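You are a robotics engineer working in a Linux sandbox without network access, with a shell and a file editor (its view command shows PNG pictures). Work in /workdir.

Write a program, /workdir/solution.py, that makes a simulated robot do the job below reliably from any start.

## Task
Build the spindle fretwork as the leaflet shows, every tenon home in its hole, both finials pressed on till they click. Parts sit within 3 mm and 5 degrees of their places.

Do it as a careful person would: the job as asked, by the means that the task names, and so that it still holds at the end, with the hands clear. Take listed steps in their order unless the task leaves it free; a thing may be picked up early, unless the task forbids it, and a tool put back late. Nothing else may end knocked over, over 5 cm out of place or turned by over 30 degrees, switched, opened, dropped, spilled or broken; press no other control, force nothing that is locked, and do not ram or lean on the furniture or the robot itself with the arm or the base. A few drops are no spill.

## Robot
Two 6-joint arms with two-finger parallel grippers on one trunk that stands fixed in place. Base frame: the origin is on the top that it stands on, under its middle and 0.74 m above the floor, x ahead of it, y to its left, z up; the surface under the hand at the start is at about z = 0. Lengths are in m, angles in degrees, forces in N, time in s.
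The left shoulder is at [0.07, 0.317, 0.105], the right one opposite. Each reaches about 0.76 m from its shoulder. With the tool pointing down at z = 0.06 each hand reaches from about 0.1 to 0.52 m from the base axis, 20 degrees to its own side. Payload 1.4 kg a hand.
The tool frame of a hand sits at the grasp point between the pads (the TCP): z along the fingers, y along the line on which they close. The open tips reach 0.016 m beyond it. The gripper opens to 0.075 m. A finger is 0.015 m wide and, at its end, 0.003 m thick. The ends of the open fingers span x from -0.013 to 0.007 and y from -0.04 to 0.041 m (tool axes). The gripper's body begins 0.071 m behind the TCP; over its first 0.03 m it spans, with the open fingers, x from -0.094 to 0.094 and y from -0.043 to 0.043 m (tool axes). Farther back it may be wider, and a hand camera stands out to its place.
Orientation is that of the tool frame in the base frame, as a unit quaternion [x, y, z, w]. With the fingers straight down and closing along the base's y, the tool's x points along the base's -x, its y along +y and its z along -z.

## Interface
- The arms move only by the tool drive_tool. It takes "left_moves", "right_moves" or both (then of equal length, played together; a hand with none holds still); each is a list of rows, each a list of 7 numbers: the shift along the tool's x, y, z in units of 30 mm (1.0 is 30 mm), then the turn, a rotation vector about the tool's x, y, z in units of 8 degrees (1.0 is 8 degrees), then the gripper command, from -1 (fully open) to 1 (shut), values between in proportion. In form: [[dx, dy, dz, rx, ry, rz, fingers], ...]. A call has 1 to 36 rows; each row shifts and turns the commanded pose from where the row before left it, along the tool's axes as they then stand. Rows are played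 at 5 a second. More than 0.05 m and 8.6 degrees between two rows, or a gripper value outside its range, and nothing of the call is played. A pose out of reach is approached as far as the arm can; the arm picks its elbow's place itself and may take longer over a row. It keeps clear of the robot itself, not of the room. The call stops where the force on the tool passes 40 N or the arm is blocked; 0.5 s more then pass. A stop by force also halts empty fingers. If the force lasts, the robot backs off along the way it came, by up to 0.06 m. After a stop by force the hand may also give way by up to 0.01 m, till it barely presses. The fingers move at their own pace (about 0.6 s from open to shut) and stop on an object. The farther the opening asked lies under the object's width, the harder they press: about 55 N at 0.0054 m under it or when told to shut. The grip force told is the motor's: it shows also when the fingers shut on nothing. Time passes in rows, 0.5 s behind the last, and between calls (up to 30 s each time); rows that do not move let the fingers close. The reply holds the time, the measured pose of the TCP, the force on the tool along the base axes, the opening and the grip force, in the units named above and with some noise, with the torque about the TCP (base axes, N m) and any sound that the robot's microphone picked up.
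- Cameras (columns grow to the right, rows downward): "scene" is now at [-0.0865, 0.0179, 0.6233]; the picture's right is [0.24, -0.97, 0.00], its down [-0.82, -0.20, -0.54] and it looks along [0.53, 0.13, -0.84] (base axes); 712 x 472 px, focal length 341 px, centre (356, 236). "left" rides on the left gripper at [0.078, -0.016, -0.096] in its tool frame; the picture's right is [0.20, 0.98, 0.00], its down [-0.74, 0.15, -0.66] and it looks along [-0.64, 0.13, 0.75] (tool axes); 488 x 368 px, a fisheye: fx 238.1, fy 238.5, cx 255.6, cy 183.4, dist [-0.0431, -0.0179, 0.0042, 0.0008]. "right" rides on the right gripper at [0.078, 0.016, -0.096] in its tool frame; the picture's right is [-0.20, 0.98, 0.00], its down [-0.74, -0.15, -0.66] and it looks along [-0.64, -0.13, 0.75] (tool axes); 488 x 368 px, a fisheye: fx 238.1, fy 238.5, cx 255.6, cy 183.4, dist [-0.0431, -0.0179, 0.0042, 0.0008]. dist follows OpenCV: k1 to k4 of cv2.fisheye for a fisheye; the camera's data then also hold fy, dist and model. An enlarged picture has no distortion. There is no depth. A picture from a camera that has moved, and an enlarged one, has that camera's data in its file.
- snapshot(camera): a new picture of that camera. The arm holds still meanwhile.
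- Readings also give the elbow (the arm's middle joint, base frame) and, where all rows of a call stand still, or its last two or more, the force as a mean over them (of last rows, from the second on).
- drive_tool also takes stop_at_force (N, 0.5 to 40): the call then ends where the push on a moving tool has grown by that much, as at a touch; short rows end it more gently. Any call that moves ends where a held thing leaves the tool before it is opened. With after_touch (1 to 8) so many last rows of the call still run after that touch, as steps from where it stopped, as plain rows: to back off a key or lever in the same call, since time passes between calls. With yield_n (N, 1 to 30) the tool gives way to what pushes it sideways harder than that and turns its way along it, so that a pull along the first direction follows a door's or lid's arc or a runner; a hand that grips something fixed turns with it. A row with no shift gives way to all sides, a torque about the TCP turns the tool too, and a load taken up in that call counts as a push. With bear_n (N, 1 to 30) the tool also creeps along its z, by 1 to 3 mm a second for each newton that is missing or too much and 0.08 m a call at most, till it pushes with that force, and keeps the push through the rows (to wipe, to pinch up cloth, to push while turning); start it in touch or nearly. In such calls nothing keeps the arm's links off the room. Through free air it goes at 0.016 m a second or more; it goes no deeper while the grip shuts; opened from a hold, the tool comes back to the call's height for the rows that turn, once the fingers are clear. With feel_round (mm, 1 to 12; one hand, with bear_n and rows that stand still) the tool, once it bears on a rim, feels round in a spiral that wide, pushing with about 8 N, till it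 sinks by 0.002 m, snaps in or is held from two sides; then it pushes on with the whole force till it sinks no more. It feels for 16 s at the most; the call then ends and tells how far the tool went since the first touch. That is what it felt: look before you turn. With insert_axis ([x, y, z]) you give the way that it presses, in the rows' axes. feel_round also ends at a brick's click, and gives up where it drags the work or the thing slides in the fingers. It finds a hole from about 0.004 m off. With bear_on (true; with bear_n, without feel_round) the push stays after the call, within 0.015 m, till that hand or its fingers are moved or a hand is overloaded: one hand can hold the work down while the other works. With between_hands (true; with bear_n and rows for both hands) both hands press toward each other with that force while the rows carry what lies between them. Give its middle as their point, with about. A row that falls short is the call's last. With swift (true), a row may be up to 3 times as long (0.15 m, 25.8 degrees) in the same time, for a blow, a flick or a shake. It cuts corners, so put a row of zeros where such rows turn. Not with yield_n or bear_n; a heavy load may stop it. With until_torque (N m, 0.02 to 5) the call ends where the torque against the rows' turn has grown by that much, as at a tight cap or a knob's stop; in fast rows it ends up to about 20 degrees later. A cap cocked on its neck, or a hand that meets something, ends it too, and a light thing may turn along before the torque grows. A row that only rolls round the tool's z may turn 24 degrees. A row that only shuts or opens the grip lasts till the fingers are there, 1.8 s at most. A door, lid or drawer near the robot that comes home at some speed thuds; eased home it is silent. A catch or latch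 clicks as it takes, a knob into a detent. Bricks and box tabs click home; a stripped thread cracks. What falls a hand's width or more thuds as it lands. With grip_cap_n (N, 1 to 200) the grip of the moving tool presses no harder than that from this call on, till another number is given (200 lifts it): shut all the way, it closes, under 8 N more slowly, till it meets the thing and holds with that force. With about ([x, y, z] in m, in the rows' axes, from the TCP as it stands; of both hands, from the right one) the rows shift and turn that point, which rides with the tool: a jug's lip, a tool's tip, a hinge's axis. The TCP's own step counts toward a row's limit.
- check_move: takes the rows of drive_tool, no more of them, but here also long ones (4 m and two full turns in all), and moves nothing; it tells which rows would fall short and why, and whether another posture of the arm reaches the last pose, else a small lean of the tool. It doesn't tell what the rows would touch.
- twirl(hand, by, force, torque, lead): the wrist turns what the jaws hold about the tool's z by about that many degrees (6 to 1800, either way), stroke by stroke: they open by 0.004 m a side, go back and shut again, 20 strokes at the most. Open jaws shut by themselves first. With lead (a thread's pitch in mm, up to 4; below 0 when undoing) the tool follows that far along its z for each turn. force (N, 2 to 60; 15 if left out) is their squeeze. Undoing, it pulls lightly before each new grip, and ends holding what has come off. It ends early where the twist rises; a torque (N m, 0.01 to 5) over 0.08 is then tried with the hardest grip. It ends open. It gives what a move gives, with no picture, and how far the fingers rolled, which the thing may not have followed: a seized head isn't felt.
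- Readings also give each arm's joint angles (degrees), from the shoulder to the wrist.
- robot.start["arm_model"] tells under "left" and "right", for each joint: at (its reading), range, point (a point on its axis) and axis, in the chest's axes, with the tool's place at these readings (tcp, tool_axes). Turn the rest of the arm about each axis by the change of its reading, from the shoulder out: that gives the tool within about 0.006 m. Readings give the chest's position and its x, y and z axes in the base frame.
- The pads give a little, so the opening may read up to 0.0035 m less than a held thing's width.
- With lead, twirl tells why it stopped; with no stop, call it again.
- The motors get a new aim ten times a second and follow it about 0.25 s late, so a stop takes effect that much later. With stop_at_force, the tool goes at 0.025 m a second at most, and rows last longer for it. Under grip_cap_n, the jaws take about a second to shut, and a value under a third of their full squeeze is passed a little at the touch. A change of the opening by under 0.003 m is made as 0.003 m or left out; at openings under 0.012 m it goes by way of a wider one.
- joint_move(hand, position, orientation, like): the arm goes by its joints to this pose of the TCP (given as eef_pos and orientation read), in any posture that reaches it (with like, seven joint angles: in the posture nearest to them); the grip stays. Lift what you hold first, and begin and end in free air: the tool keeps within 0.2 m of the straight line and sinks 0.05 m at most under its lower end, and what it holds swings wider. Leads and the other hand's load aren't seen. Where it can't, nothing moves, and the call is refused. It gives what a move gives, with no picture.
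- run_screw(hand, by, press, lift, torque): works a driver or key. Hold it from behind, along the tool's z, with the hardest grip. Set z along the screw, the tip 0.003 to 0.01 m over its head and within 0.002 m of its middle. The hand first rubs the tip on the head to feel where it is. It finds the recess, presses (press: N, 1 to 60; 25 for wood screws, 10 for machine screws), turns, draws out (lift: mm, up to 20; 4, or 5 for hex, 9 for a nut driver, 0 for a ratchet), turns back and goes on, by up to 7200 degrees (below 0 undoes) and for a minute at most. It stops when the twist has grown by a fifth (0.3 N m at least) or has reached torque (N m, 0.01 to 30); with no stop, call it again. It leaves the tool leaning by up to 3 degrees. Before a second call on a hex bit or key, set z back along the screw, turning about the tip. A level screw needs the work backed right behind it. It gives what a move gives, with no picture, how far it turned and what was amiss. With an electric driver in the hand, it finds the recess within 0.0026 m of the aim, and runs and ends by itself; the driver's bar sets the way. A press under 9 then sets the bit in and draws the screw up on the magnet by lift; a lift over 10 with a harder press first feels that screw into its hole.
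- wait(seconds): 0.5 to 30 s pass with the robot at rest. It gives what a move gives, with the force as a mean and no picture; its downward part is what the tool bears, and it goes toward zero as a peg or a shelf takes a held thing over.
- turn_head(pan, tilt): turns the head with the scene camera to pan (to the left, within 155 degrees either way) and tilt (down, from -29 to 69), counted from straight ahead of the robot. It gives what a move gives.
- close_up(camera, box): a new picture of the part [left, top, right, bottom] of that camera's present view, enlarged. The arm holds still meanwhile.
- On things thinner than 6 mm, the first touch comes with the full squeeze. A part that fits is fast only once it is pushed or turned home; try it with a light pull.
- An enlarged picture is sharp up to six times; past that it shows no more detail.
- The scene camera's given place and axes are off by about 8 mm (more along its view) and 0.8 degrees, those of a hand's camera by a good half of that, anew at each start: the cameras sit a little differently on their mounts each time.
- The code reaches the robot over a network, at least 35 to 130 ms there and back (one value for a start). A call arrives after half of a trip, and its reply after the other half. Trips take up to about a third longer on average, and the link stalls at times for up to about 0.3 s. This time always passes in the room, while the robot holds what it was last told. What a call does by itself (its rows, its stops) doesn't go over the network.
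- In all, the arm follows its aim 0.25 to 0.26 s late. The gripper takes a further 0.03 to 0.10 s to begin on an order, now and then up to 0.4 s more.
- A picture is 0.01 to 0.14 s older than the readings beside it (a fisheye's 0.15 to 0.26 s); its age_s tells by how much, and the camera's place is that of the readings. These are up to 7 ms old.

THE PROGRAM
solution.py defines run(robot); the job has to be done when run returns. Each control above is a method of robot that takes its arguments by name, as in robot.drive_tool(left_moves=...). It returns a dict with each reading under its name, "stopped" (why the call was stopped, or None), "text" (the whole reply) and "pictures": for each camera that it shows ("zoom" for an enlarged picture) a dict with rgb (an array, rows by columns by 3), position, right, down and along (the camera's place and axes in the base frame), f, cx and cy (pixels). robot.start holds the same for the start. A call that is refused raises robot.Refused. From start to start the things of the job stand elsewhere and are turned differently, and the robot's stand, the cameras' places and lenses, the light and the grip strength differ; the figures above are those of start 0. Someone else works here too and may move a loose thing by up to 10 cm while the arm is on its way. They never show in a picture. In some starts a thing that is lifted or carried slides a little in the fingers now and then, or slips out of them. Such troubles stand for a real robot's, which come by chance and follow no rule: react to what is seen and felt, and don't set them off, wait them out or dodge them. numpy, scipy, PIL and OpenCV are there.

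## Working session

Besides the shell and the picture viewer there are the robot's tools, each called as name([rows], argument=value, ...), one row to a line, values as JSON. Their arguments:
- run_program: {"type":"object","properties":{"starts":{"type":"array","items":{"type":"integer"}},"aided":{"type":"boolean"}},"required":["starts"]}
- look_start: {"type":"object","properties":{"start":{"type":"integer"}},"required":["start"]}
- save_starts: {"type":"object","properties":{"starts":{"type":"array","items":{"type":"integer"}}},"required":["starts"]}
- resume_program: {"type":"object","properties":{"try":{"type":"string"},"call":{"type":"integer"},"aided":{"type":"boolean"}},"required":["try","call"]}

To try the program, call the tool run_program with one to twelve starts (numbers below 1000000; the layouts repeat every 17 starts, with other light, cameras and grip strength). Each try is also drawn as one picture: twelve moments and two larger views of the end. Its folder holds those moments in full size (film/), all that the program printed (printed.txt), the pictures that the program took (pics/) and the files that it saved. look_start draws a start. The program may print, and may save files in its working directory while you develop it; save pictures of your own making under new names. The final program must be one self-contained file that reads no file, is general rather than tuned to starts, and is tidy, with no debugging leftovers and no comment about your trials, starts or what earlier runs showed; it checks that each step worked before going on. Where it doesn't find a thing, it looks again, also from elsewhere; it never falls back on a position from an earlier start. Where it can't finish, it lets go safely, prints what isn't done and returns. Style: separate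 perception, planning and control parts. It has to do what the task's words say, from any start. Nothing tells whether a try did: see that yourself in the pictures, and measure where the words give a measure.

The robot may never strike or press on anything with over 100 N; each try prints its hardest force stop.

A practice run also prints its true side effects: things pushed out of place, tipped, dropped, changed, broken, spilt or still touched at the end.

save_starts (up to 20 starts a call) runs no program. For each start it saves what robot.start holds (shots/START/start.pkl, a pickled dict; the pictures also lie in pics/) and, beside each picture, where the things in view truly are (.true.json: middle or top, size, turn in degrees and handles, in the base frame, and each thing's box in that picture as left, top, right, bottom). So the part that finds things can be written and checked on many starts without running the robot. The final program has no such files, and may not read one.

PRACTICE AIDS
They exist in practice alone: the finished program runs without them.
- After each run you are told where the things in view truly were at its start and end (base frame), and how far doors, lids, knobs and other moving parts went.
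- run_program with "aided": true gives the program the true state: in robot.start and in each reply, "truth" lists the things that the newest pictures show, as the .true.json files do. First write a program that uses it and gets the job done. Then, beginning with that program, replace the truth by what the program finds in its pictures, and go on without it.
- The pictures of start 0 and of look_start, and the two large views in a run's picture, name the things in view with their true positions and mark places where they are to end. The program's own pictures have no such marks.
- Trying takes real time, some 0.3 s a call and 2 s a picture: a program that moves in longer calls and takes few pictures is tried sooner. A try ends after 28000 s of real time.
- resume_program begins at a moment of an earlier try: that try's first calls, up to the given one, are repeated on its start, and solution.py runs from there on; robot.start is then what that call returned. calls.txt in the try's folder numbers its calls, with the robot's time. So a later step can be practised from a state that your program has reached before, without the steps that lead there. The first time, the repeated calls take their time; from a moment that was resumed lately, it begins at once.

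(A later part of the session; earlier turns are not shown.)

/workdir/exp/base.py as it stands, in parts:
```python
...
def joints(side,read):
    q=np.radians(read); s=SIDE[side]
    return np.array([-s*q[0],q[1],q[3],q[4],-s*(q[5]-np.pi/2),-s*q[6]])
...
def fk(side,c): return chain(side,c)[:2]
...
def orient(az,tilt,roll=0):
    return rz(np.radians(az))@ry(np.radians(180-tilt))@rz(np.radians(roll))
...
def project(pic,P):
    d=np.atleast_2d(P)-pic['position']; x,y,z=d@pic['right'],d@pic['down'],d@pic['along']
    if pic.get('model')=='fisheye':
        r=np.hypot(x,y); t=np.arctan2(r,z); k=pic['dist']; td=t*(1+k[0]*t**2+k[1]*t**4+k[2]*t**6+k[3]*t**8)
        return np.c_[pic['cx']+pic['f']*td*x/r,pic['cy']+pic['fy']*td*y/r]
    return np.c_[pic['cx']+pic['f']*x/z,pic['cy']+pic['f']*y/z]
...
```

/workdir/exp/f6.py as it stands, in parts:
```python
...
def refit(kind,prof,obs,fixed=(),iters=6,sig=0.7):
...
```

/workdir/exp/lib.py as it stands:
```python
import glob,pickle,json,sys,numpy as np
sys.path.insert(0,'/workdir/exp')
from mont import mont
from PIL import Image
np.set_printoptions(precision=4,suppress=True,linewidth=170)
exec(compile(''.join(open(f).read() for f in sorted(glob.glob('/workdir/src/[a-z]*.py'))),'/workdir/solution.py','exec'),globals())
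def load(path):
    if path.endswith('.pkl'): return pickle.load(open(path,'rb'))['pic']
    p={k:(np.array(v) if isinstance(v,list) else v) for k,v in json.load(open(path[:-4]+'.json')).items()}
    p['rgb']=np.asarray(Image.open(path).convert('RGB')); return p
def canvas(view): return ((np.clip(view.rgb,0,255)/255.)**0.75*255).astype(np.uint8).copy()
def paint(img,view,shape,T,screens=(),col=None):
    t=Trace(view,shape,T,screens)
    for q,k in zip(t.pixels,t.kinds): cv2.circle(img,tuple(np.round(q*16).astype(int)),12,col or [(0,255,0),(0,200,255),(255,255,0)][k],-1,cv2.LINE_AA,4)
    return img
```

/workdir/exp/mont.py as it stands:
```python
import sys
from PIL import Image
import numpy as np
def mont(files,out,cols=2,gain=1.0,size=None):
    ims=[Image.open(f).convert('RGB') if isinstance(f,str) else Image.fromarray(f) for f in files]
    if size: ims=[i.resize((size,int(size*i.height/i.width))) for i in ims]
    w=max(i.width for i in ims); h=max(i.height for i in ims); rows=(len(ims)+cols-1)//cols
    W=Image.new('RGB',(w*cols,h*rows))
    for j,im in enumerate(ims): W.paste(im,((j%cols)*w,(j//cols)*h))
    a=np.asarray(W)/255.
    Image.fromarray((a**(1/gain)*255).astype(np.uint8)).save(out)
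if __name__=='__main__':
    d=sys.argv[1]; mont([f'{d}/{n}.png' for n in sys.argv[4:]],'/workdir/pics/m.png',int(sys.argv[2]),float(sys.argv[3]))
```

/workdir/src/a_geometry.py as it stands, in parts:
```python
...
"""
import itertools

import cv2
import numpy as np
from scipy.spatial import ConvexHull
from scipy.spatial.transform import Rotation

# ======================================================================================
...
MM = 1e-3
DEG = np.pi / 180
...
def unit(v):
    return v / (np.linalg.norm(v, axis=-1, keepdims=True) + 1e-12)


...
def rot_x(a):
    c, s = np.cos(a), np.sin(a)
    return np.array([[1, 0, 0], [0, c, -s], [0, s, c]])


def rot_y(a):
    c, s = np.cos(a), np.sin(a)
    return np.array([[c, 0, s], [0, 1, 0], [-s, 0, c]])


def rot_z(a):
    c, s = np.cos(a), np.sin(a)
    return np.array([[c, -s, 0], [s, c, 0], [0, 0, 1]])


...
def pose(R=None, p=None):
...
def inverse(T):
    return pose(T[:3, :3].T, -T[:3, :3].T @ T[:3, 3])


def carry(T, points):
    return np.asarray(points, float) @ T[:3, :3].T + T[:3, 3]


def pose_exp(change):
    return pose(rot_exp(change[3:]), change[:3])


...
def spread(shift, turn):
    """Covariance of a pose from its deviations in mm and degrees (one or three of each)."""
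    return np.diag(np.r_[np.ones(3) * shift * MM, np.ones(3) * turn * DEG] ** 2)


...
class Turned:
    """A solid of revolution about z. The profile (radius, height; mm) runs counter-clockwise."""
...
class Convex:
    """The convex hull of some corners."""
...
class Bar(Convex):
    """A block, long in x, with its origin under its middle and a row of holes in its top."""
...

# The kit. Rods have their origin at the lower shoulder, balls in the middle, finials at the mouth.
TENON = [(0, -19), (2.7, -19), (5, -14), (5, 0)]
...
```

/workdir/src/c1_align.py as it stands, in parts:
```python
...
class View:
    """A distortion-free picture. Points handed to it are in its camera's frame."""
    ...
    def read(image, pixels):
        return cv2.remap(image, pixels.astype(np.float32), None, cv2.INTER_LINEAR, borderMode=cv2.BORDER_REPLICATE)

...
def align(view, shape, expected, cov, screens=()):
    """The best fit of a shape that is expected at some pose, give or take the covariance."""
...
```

View /workdir/pics/m.png

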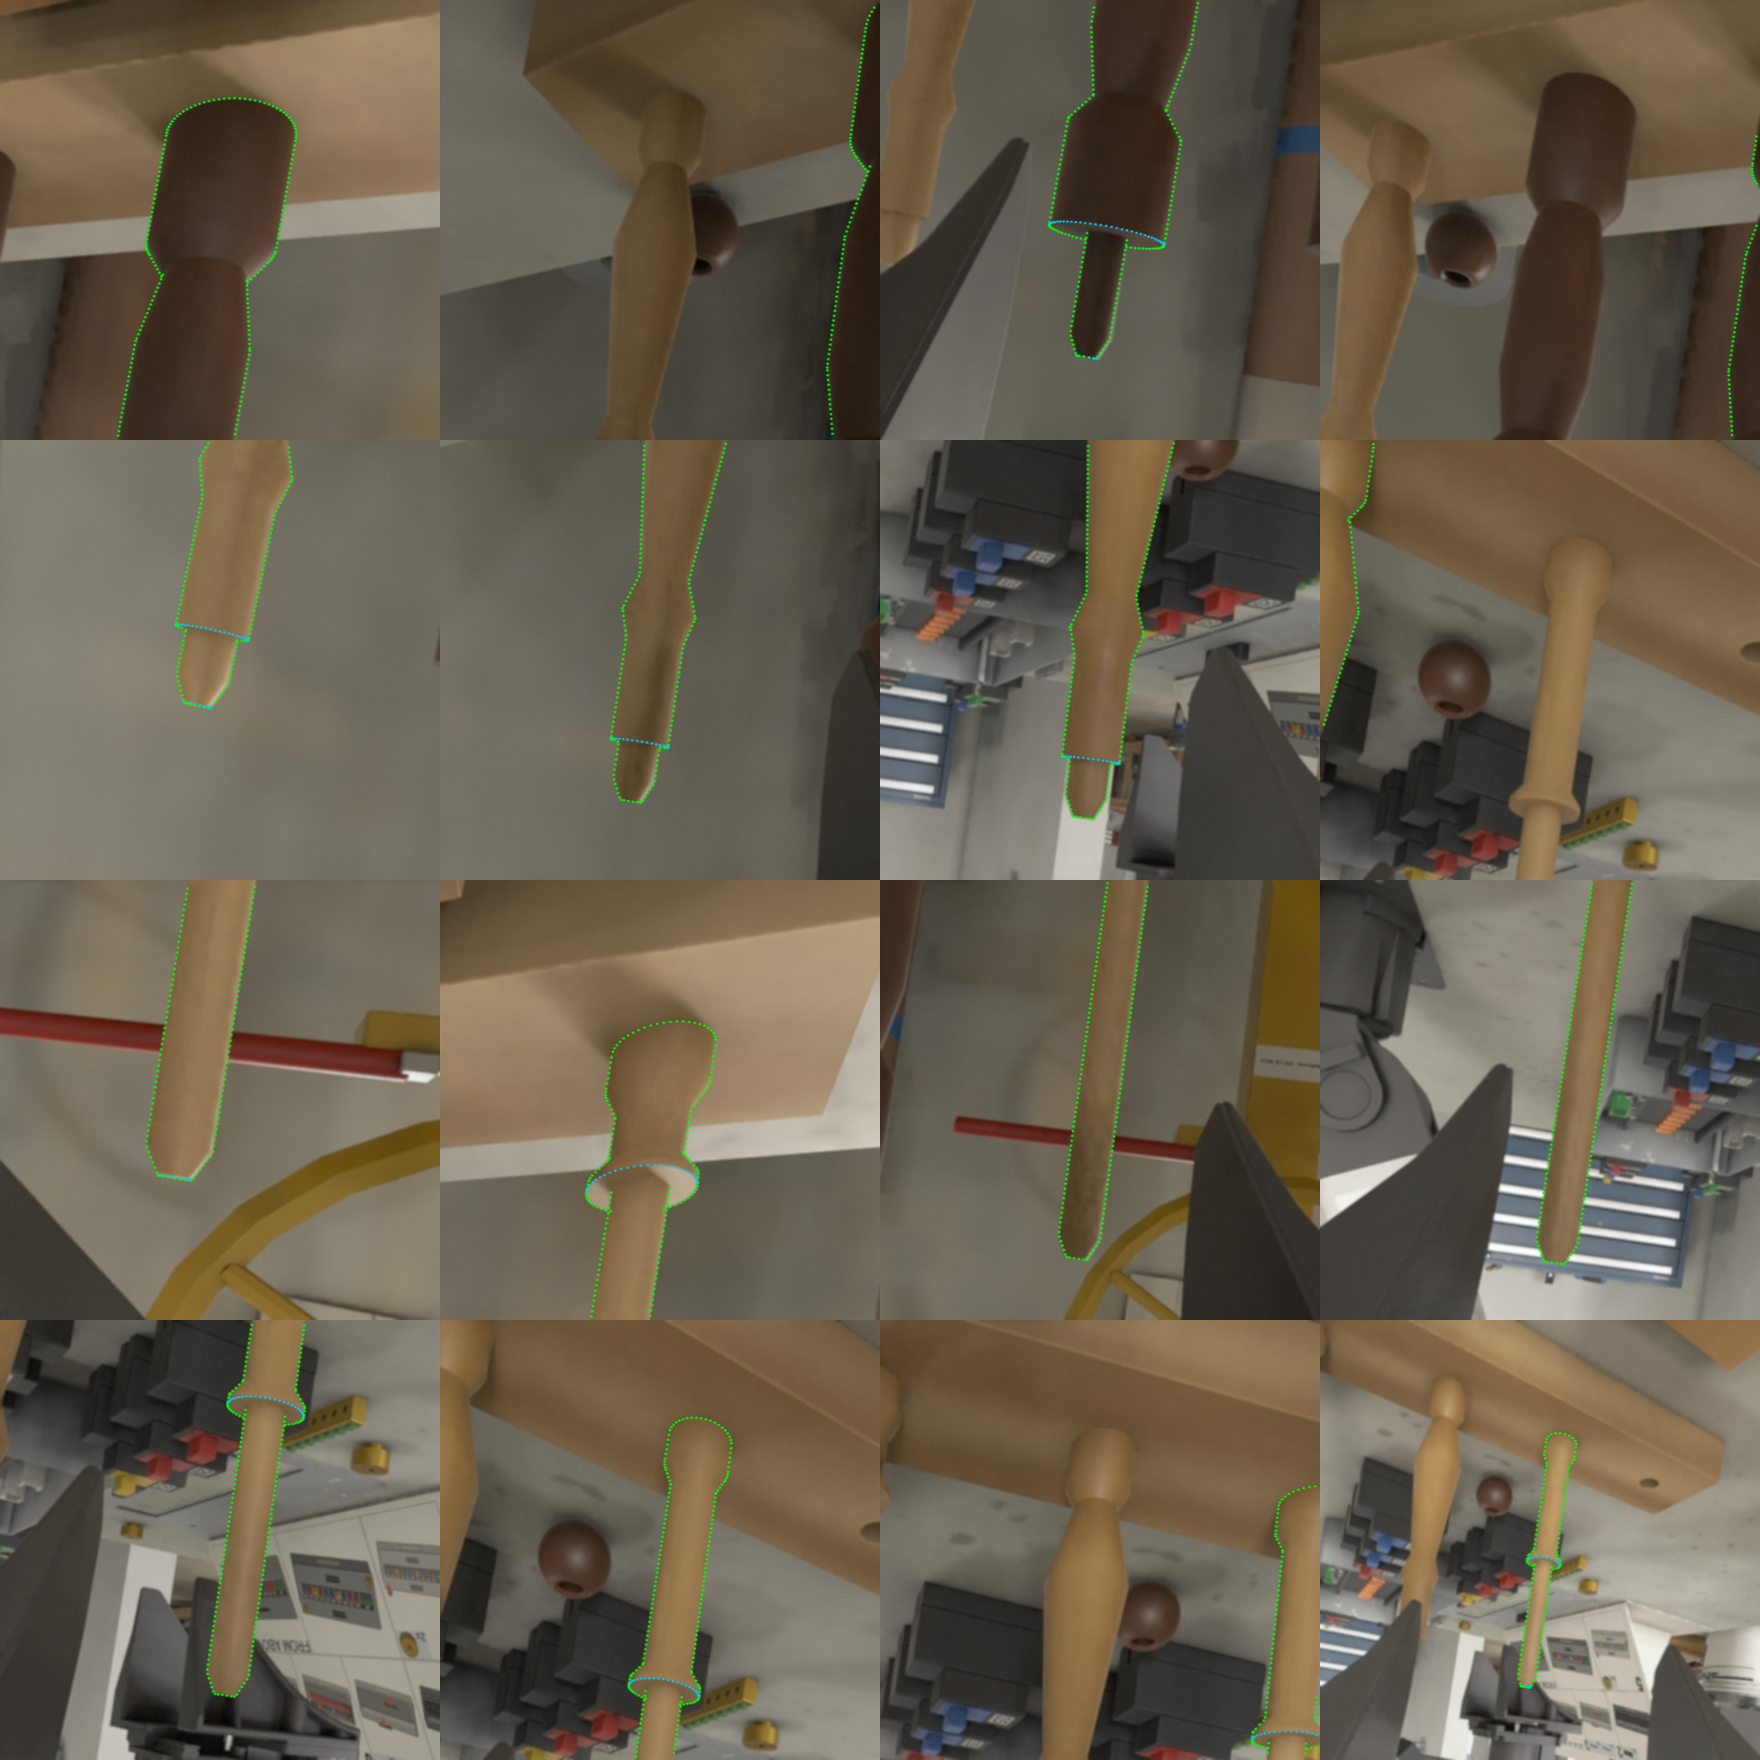

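View /workdir/pics/m2.png

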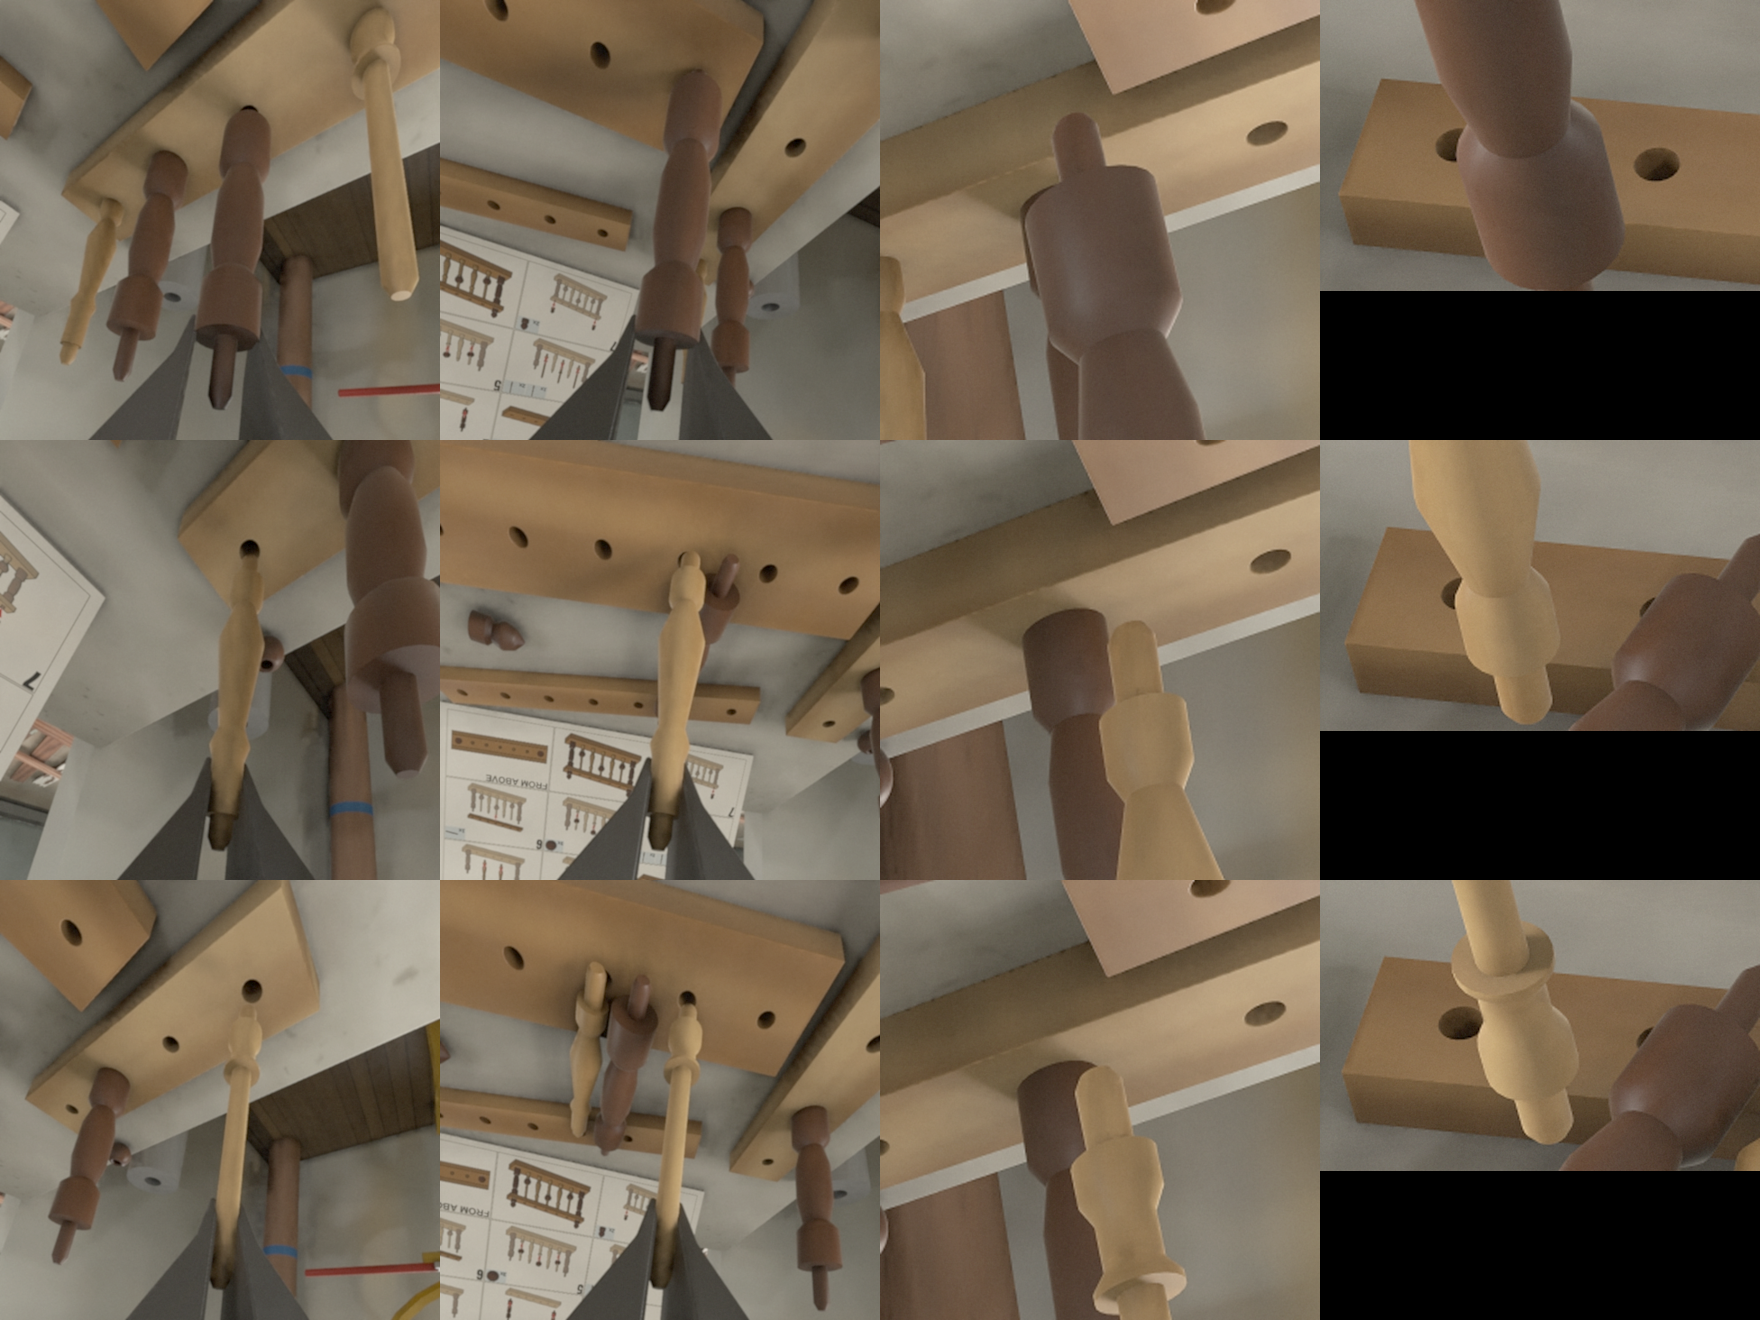

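```bash
cd /workdir/exp; cat > f8.py <<'EOF'
from f6 import *
TEN=[(0,-19),(3.5,-19),(5,-16.5),(5,0)]; TIP=[(5,138),(2.6,143),(0,143)]
P={'post':TEN+[(14,0),(14,26),(9,33.4),(12.4,50),(12.4,80),(9,97),(14,104.2),(14,130),(4.7,130),(4.7,155),(2.4,160),(0,160)],
 'spin':TEN+[(8.6,0),(8.8,12.3),(6,18.3),(11.5,40),(6,87.7),(9,96.6),(7,103.8),(7,129),(5,129)]+TIP,
 'low':TEN+[(8.8,0),(8.8,8.2),(6.5,13.7),(6.5,24),(9.5,28),(9.5,30),(5,30)]+TIP}
ims=[]
for k,prof in P.items():
    S=Turned(prof); obs=[]
    for a,b in (('r0','r1'),('s0','s1')):
        v=View(load(f'../runs/006_start0/{k}_{a}.pkl')); T=inverse(v.told)@pose(None,[0.33,0.25,0.262-0.116-(0.015 if k=='post' else 0)])
        ft=align(v,S,T,spread(12,3)); ims.append(paint(canvas(v),v,S,ft.T)); print(k,a,round(ft.quality,2))
        v2=View(load(f'../runs/006_start0/{k}_{b}.pkl'))
        if ft.quality>0.6: obs+=[(v,ft.T,()),(v2,ft.T,())]
    n=len(prof)
    p,obs=refit(k,prof,obs,fixed=[(j,c) for j in range(4,n) for c in (0,1)]+[(3,1)],iters=5,sig=1.5)
    ims+=[paint(canvas(v),v,Turned(p),T) for v,T,_ in (obs*2)[1:4:2]]
mont(ims,'../pics/m.png',4,size=440)
EOF
python3 f8.py | grep -v '^[0-3] '
```

```text
post r0 0.54
post s0 0.67
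4 [0.66 0.83]
post (-0.00, -19.00)? (3.69, -18.41)? (4.08, -16.99)? (11.13, -0.00) (14.00, -0.00) (14.00, 26.00) (9.00, 33.40) (12.40, 50.00) (12.40, 80.00) (9.00, 97.00) (14.00, 104.20) (14.00, 130.00) (4.70, 130.00) (4.70, 155.00) (2.40, 160.00) (0.00, 160.00)
spin r0 0.61
spin s0 0.69
4 [0.62 0.88 0.68 0.72]
spin (-0.00, -19.00)? (3.25, -18.25) (4.69, -15.92) (5.13, -0.00) (8.60, 0.00) (8.80, 12.30) (6.00, 18.30) (11.50, 40.00) (6.00, 87.70) (9.00, 96.60) (7.00, 103.80) (7.00, 129.00) (5.00, 129.00) (5.00, 138.00) (2.60, 143.00) (0.00, 143.00)
low r0 0.66
low s0 0.75
4 [0.65 0.9  0.74 0.81]
low (-0.00, -19.00)? (3.44, -18.79) (4.99, -15.98) (5.00, -0.00) (8.80, 0.00) (8.80, 8.20) (6.50, 13.70) (6.50, 24.00) (9.50, 28.00) (9.50, 30.00) (5.00, 30.00) (5.00, 138.00) (2.60, 143.00) (0.00, 143.00)
```

```bash
cd /workdir; python3 - <<'EOF'
import sys; sys.path.insert(0,'exp')
from mont import mont
n=['runs/004_start0/grip%d.png'%k for k in range(1,8)]+['runs/007_start0/fing_%s.png'%k for k in 'omc']
mont(n,'pics/m.png',4,1.7,size=470)
EOF
cat exp/e2.py
```

```text
def run(robot):
    L=Arm(robot,'left'); Rr=Arm(robot,'right')
    L.jmove([0.2,0.55,0.30],orient(60,45))
    L.jmove([0.33,0.3,0.30],orient(0,45))
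    L.jmove([0.30,0.30,0.17],orient(50,45),hold=3)
    keep('L0',robot.snapshot(camera='left'),'left')
    zoom(robot,L,'left',[0.305,0.436,0.1],0.11,'post')
    zoom(robot,L,'left',[0.305,0.436,0.155],0.04,'post_t')
    zoom(robot,L,'left',[0.305,0.436,0.05],0.04,'post_b')
    zoom(robot,L,'left',[0.437,0.434,0.1],0.10,'spin')
    zoom(robot,L,'left',[0.437,0.434,0.15],0.03,'spin_t')
    zoom(robot,L,'left',[0.24,0.437,0.1],0.10,'low')
    zoom(robot,L,'left',[0.24,0.437,0.155],0.03,'low_t')
    zoom(robot,L,'left',[0.24,0.437,0.045],0.03,'low_b')
    L.jmove([0.33,0.3,0.30],orient(0,45))
    L.jmove([0.33,0.1,0.30],orient(-50,45))
    L.jmove([0.27,0.06,0.17],orient(-70,45),hold=3)
    zoom(robot,L,'left',[0.318,-0.051,0.1],0.10,'high')
    zoom(robot,L,'left',[0.252,-0.055,0.1],0.10,'spin2')
    zoom(robot,L,'left',[0.207,0.026,0.012],0.03,'fin')
    zoom(robot,L,'left',[0.162,0.085,0.013],0.03,'ball')
    zoom(robot,L,'scene',[0.162,0.085,0.013],0.03,'balls')
    zoom(robot,L,'scene',[0.397,0.111,0.012],0.03,'fins')
    Rr.jmove([0.3,-0.3,0.3],orient(0,45))
    Rr.jmove([0.22,-0.16,0.26],orient(80,60),hold=3)
    zoom(robot,Rr,'right',L.p+L.R@[0,0,-0.07],0.15,'grip1')
    L.line(L.cp+[0,0,0.13])
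    L.jmove([0.36,0.1,0.30],orient(0,60),hold=3)
    zoom(robot,Rr,'right',L.p+L.R@[0,0,-0.07],0.15,'grip2')
    zoom(robot,Rr,'right',L.p+L.R@[0,0,-0.03],0.06,'grip3')
    zoom(robot,L,'scene',L.p+L.R@[0,0,-0.05],0.1,'grip4')
    zoom(robot,L,'left',L.p,0.06,'grip5')
    L.grip=1; L.line(L.cp,hold=5)
    zoom(robot,L,'left',L.p,0.04,'grip6')
    zoom(robot,L,'scene',L.p+L.R@[0,0,-0.05],0.1,'grip7')
```

View /workdir/pics/m.png

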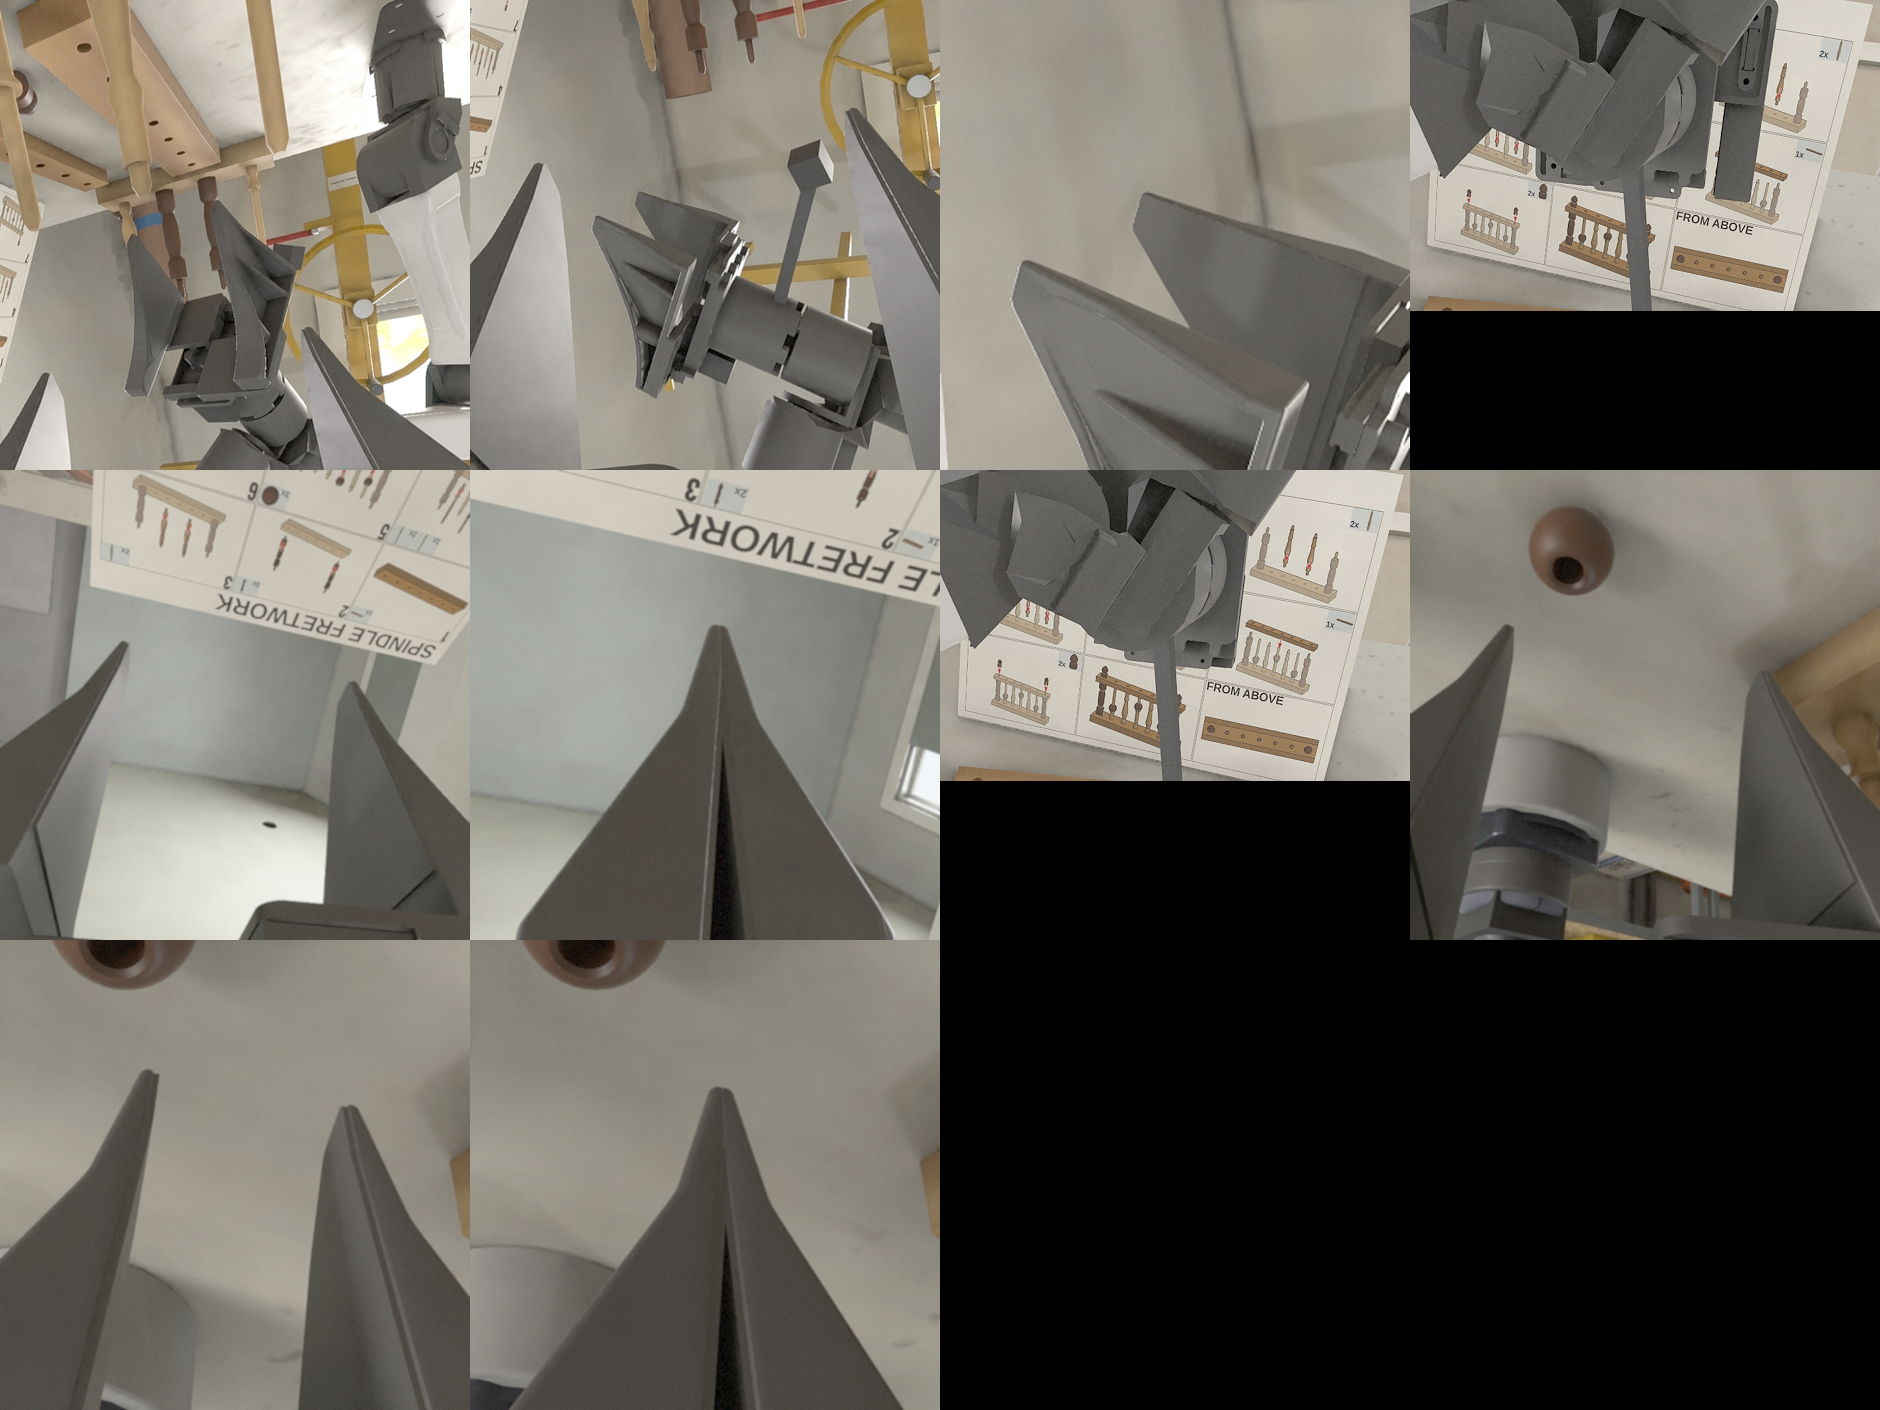

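```bash
cd /workdir; python3 - <<'EOF'
s=open('src/a_geometry.py').read()
i=s.index('# The kit.')
s=s[:i]+'''class Cloud:
    """A set of balls (x, y, z, radius)."""

    def __init__(self, balls):
        self.balls = np.asarray(balls, float)
        self.middle = self.balls[:, :3].mean(0)
        self.reach = (np.linalg.norm(self.balls[:, :3] - self.middle, axis=1) + self.balls[:, 3]).max()

    def distance(self, points):
        return (cdist(points, self.balls[:, :3]) - self.balls[:, 3]).min(1)

    def hides(self, eye, points, margin):
        rays, centres = unit(points - eye), self.balls[:, :3] - eye
        along = rays @ centres.T
        near = (centres ** 2).sum(1) - along ** 2 < (self.balls[:, 3] + margin) ** 2
        return (near & (along > 0) & (along < np.linalg.norm(points - eye, axis=1)[:, None])).any(1)


# The kit. Rods have their origin at the lower shoulder, balls in the middle, finials at the mouth.
TENON = [(0, -19), (3.3, -19), (5, -16), (5, 0)]
TIP = [(5, 138), (2.6, 143), (0, 143)]


def dowel_shape(collar):
    return Turned(TENON + [(8.8, 0), (8.8, 8.2), (6.5, 13.7), (6.5, collar - 6), (9.5, collar - 2), (9.5, collar),
                           (5, collar)] + TIP)


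SHAPES = {
    "post": Turned(TENON + [(14, 0), (14, 26), (9, 33.4), (12.4, 50), (12.4, 80), (9, 97), (14, 104.2), (14, 130),
                            (4.7, 130), (4.7, 155), (2.4, 160), (0, 160)]),
    "spindle": Turned(TENON + [(8.6, 0), (8.8, 12.3), (6, 18.3), (11.5, 40), (6, 87.7), (9, 96.6), (7, 103.8), (7, 129),
                               (5, 129)] + TIP),
    "low dowel": dowel_shape(30),
    "high dowel": dowel_shape(72),
    "ball": Turned([(5.2, -11.4), (6.3, -12.6)] + [(14 * np.cos(a), 14 * np.sin(a)) for a in np.linspace(-50, 50, 9) * DEG]
                   + [(6.3, 12.6), (5.2, 11.4), (5.2, -11.4)]),
    "finial": Turned([(0, 14), (5.2, 14), (5.2, 1), (6.2, 0), (12, 0), (12, 12.3), (8, 16), (12, 24.4), (9, 33.7), (1.2, 41),
                      (0, 41)]),
    "bottom rail": Bar((350, 70, 24), range(-150, 151, 50), 5.3),
    "top rail": Bar((350, 40, 18), range(-150, 151, 50), 5.5),
    "rack": Bar((260, 60, 26), (-99, -33, 33, 99), 5.3),
}
RODS = ("post", "spindle", "low dowel", "high dowel")
'''
s=s.replace("from scipy.spatial import ConvexHull\n","from scipy.spatial import ConvexHull\nfrom scipy.spatial.distance import cdist\n")
s=s.replace("import itertools\n","import functools\nimport itertools\n")
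open('src/a_geometry.py','w').write(s)
EOF
cat > src/b_arm.py <<'EOF'


# ======================================================================================
# The arm's build
# ======================================================================================

SIDES = {"left": 1.0, "right": -1.0}
LOWEST = np.array([-148, -88, 2, -88, -88, -118]) * DEG
HIGHEST = np.array([148, 118, 175, 88, 88, 118]) * DEG
SHOULDER, UPPER_ARM, FOREARM, WRIST, TCP = np.array(
    [(20, 0, 0), (0, 0, 264), (-60, 0, 245), (0, 0, 74), (44, 0, 166.3)]) * MM
JOINTS = [(np.zeros(3), 2), (SHOULDER, 1), (UPPER_ARM, 1), (FOREARM, 1), (WRIST, 0), (np.zeros(3), 2)]
WIDEST_GAP = 75 * MM


def arm_foot(side):
    return np.array([0.06, 0.3 * SIDES[side], 0.105])


def link_poses(side, joints):
    """The frames behind each of the six joints and the tool's frame, for one or many postures."""
    cosines, sines = np.cos(joints), np.sin(joints)
    frames = [pose(p=arm_foot(side))]
    for k, (offset, axis) in enumerate(JOINTS):
        a, b = (axis + 1) % 3, (axis + 2) % 3
        step = np.zeros(cosines.shape[:-1] + (4, 4))
        step[..., axis, axis] = step[..., 3, 3] = 1
        step[..., a, a] = step[..., b, b] = cosines[..., k]
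        step[..., a, b], step[..., b, a], step[..., :3, 3] = -sines[..., k], sines[..., k], offset
        frames.append(frames[-1] @ step)
    return frames[1:] + [frames[-1] @ pose(p=TCP)]


def tool_pose(side, joints):
    return link_poses(side, joints)[-1]


def joints_for(side, T):
    """The posture that brings the tool to pose T, or None if that is too far away."""
    wrist = T[:3, 3] - T[:3, :3] @ TCP - arm_foot(side)
    yaw = np.arctan2(wrist[1], wrist[0])
    R = rot_z(-yaw) @ T[:3, :3]
    swing, pitch = -np.arcsin(np.clip(R[1, 2], -1, 1)), np.arctan2(R[0, 2], R[2, 2])
    pitch += 2 * np.pi if pitch < -np.pi / 2 else 0
    rest = rot_x(-swing) @ rot_y(-pitch) @ R
    out = np.hypot(wrist[0], wrist[1]) - SHOULDER[0] - WRIST[2] * np.sin(pitch)
    high = wrist[2] - WRIST[2] * np.cos(pitch)
    upper, fore = UPPER_ARM[2], np.linalg.norm(FOREARM)
    cosine = (out ** 2 + high ** 2 - upper ** 2 - fore ** 2) / (2 * upper * fore)
    if abs(cosine) > 1:
        return None
    bend = np.arccos(cosine)
    lean = np.arctan2(out, high) - np.arctan2(fore * np.sin(bend), upper + fore * cosine)
    elbow = bend + np.arctan2(-FOREARM[0], FOREARM[2])
    return np.array([yaw, lean, elbow, pitch - lean - elbow, swing, np.arctan2(rest[1, 0], rest[0, 0])])


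def joint_room(side, joints):
    """How far (radians) postures stay from the joints' stops, a straight elbow and the arm's own axis."""
    wrist = link_poses(side, joints)[4][..., :2, 3] - arm_foot(side)[:2]
    outward = wrist[..., 0] * np.cos(joints[..., 0]) + wrist[..., 1] * np.sin(joints[..., 0])
    stops = np.minimum(joints - LOWEST, HIGHEST - joints).min(-1)
    return np.minimum(stops, np.minimum((joints[..., 2] - 28 * DEG) / 2, (outward - 0.06) / 0.2))


def joint_levers(side, joints):
    """The torque on each joint for each component of a force at the TCP and a torque about it."""
    frames = link_poses(side, joints)
    axes = np.array([frame[:3, axis] for frame, (_, axis) in zip(frames, JOINTS)])
    return np.c_[np.cross(axes, frames[-1][:3, 3] - np.array(frames[:6])[:, :3, 3]), axes]


def string_of_balls(start, end, count):
    return np.linspace(start, end, count) * MM


LINK_BALLS = {
    0: string_of_balls((0, 0, -70, 48), (20, 0, 0, 55), 3),
    1: string_of_balls((0, 0, 40, 45), (0, 0, 264, 48), 7),
    2: string_of_balls((-45, 0, 20, 45), (-60, 0, 245, 40), 8),
    3: np.r_[string_of_balls((-35, 0, 35, 36), (-35, 0, 74, 36), 2), string_of_balls((-70, 0, 74, 34), (0, 0, 74, 36), 2)],
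}
POLE = Cloud(string_of_balls((0, 0, 0, 50), (0, 0, 600, 45), 16))

# A finger in rows from tip to root: z, least x, greatest x, thickness (mm, tool frame).
FINGER = np.array([(16, -4, 4, 3), (0, -14, 6, 5), (-58, -94, 8, 22)], float)


def finger_hulls(gap):
    """Both fingers as convex pieces in the tool's frame."""
    return [Convex([(x * MM, sign * (gap / 2 + y * MM), z * MM)
                    for z, least, most, thick in rows for x in (least, most) for y in (0, thick)])
            for sign in (-1, 1) for rows in (FINGER[:2], FINGER[1:])]


@functools.lru_cache(maxsize=None)
def hand_balls(side, gap_mm):
    """Balls that stand in for the hand, in the tool's frame; the camera and its stalk come last."""
    balls = []
    for z in (14.5, 9, 3, -4, -12, -21, -31, -42, -52):
        least, most, thick = (np.interp(-z, -FINGER[:, 0], FINGER[:, k]) for k in (1, 2, 3))
        across = np.linspace(least + thick / 2, most - thick / 2, 2 + int((most - least) / max(thick, 8)))
        balls += [(x, sign * (gap_mm + thick) / 2, z, thick / 2) for x in across for sign in (-1, 1)]
    half = max(32, gap_mm / 2 + 14)
    balls += [(x, y, -77, 16) for x in np.linspace(-80, -7, 4) for y in np.linspace(-half, half, 5)]
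    balls += [(-44, 0, z, 33) for z in (-105, -130)]
    balls += list(np.linspace((-5, 0, -123, 8), (88, -16 * SIDES[side], -106, 8), 9)) + [(88, -16 * SIDES[side], -106, 18)]
    return np.array(balls) * MM


def arm_balls(side, joints, gap, load=()):
    """Centres (postures by balls by 3) and radii for the whole arm; load holds further balls in the tool's frame."""
    frames = link_poses(side, np.atleast_2d(joints))
    groups = {**LINK_BALLS, 6: np.r_[hand_balls(side, round(gap / MM)), np.reshape(load, (-1, 4))]}
    centres = [balls[:, :3] @ frames[k][:, :3, :3].transpose(0, 2, 1) + frames[k][:, None, :3, 3] for k, balls in groups.items()]
    return np.concatenate(centres, 1), np.concatenate([balls[:, 3] for balls in groups.values()])
EOF
cat > exp/t1.py <<'EOF'
from lib import *
import base
x,M=pickle.load(open('x0.pkl','rb'))
q=np.radians([10,20,100,40,-20,30]); T=tool_pose('left',q); p,R=base.fk('left',q); print(T-pose(R,p), joints_for('left',T)-q, joint_room('left',q)/DEG, len(hand_balls('left',30)))
ims=[]
C=M@pose_exp(x[12:18])
for n,g in (('o',.075),('m',.0304),('c',0)):
    v=View(load(f'../runs/007_start0/fing_{n}.pkl')); img=canvas(v)
    for h in finger_hulls(g):
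        px=v.project(carry(inverse(C),h.corners)); cv2.polylines(img,[cv2.convexHull(px.astype(np.float32)).astype(np.int32)],True,(0,255,0),1)
    ims.append(img)
for n,g in ((1,.075),(2,.075),(4,.075)):
    d=pickle.load(open(f'../runs/004_start0/grip{n}.pkl','rb')); v=View(d['pic']); img=canvas(v)
    T=pose(base.orient(-70,45),[.27,.06,.17]) if n==1 else pose(base.orient(0,60),[.36,.1,.3])
    c,r=arm_balls('left',joints_for('left',T)+x[:6],g); c=carry(inverse(v.told),c[0])
    for a,b in zip(c,r):
        if a[2]>0.03: cv2.circle(img,tuple(v.project(a).astype(int)),int(b*v.focal/a[2]),(0,255,0),1)
    ims.append(img)
mont(ims,'../pics/m.png',3,size=560)
EOF
cd exp; python3 t1.py
```

```text
[[0. 0. 0. 0.]
 [0. 0. 0. 0.]
 [0. 0. 0. 0.]
 [0. 0. 0. 0.]] [-0. -0.  0.  0.  0.  0.] 36.0 122
```

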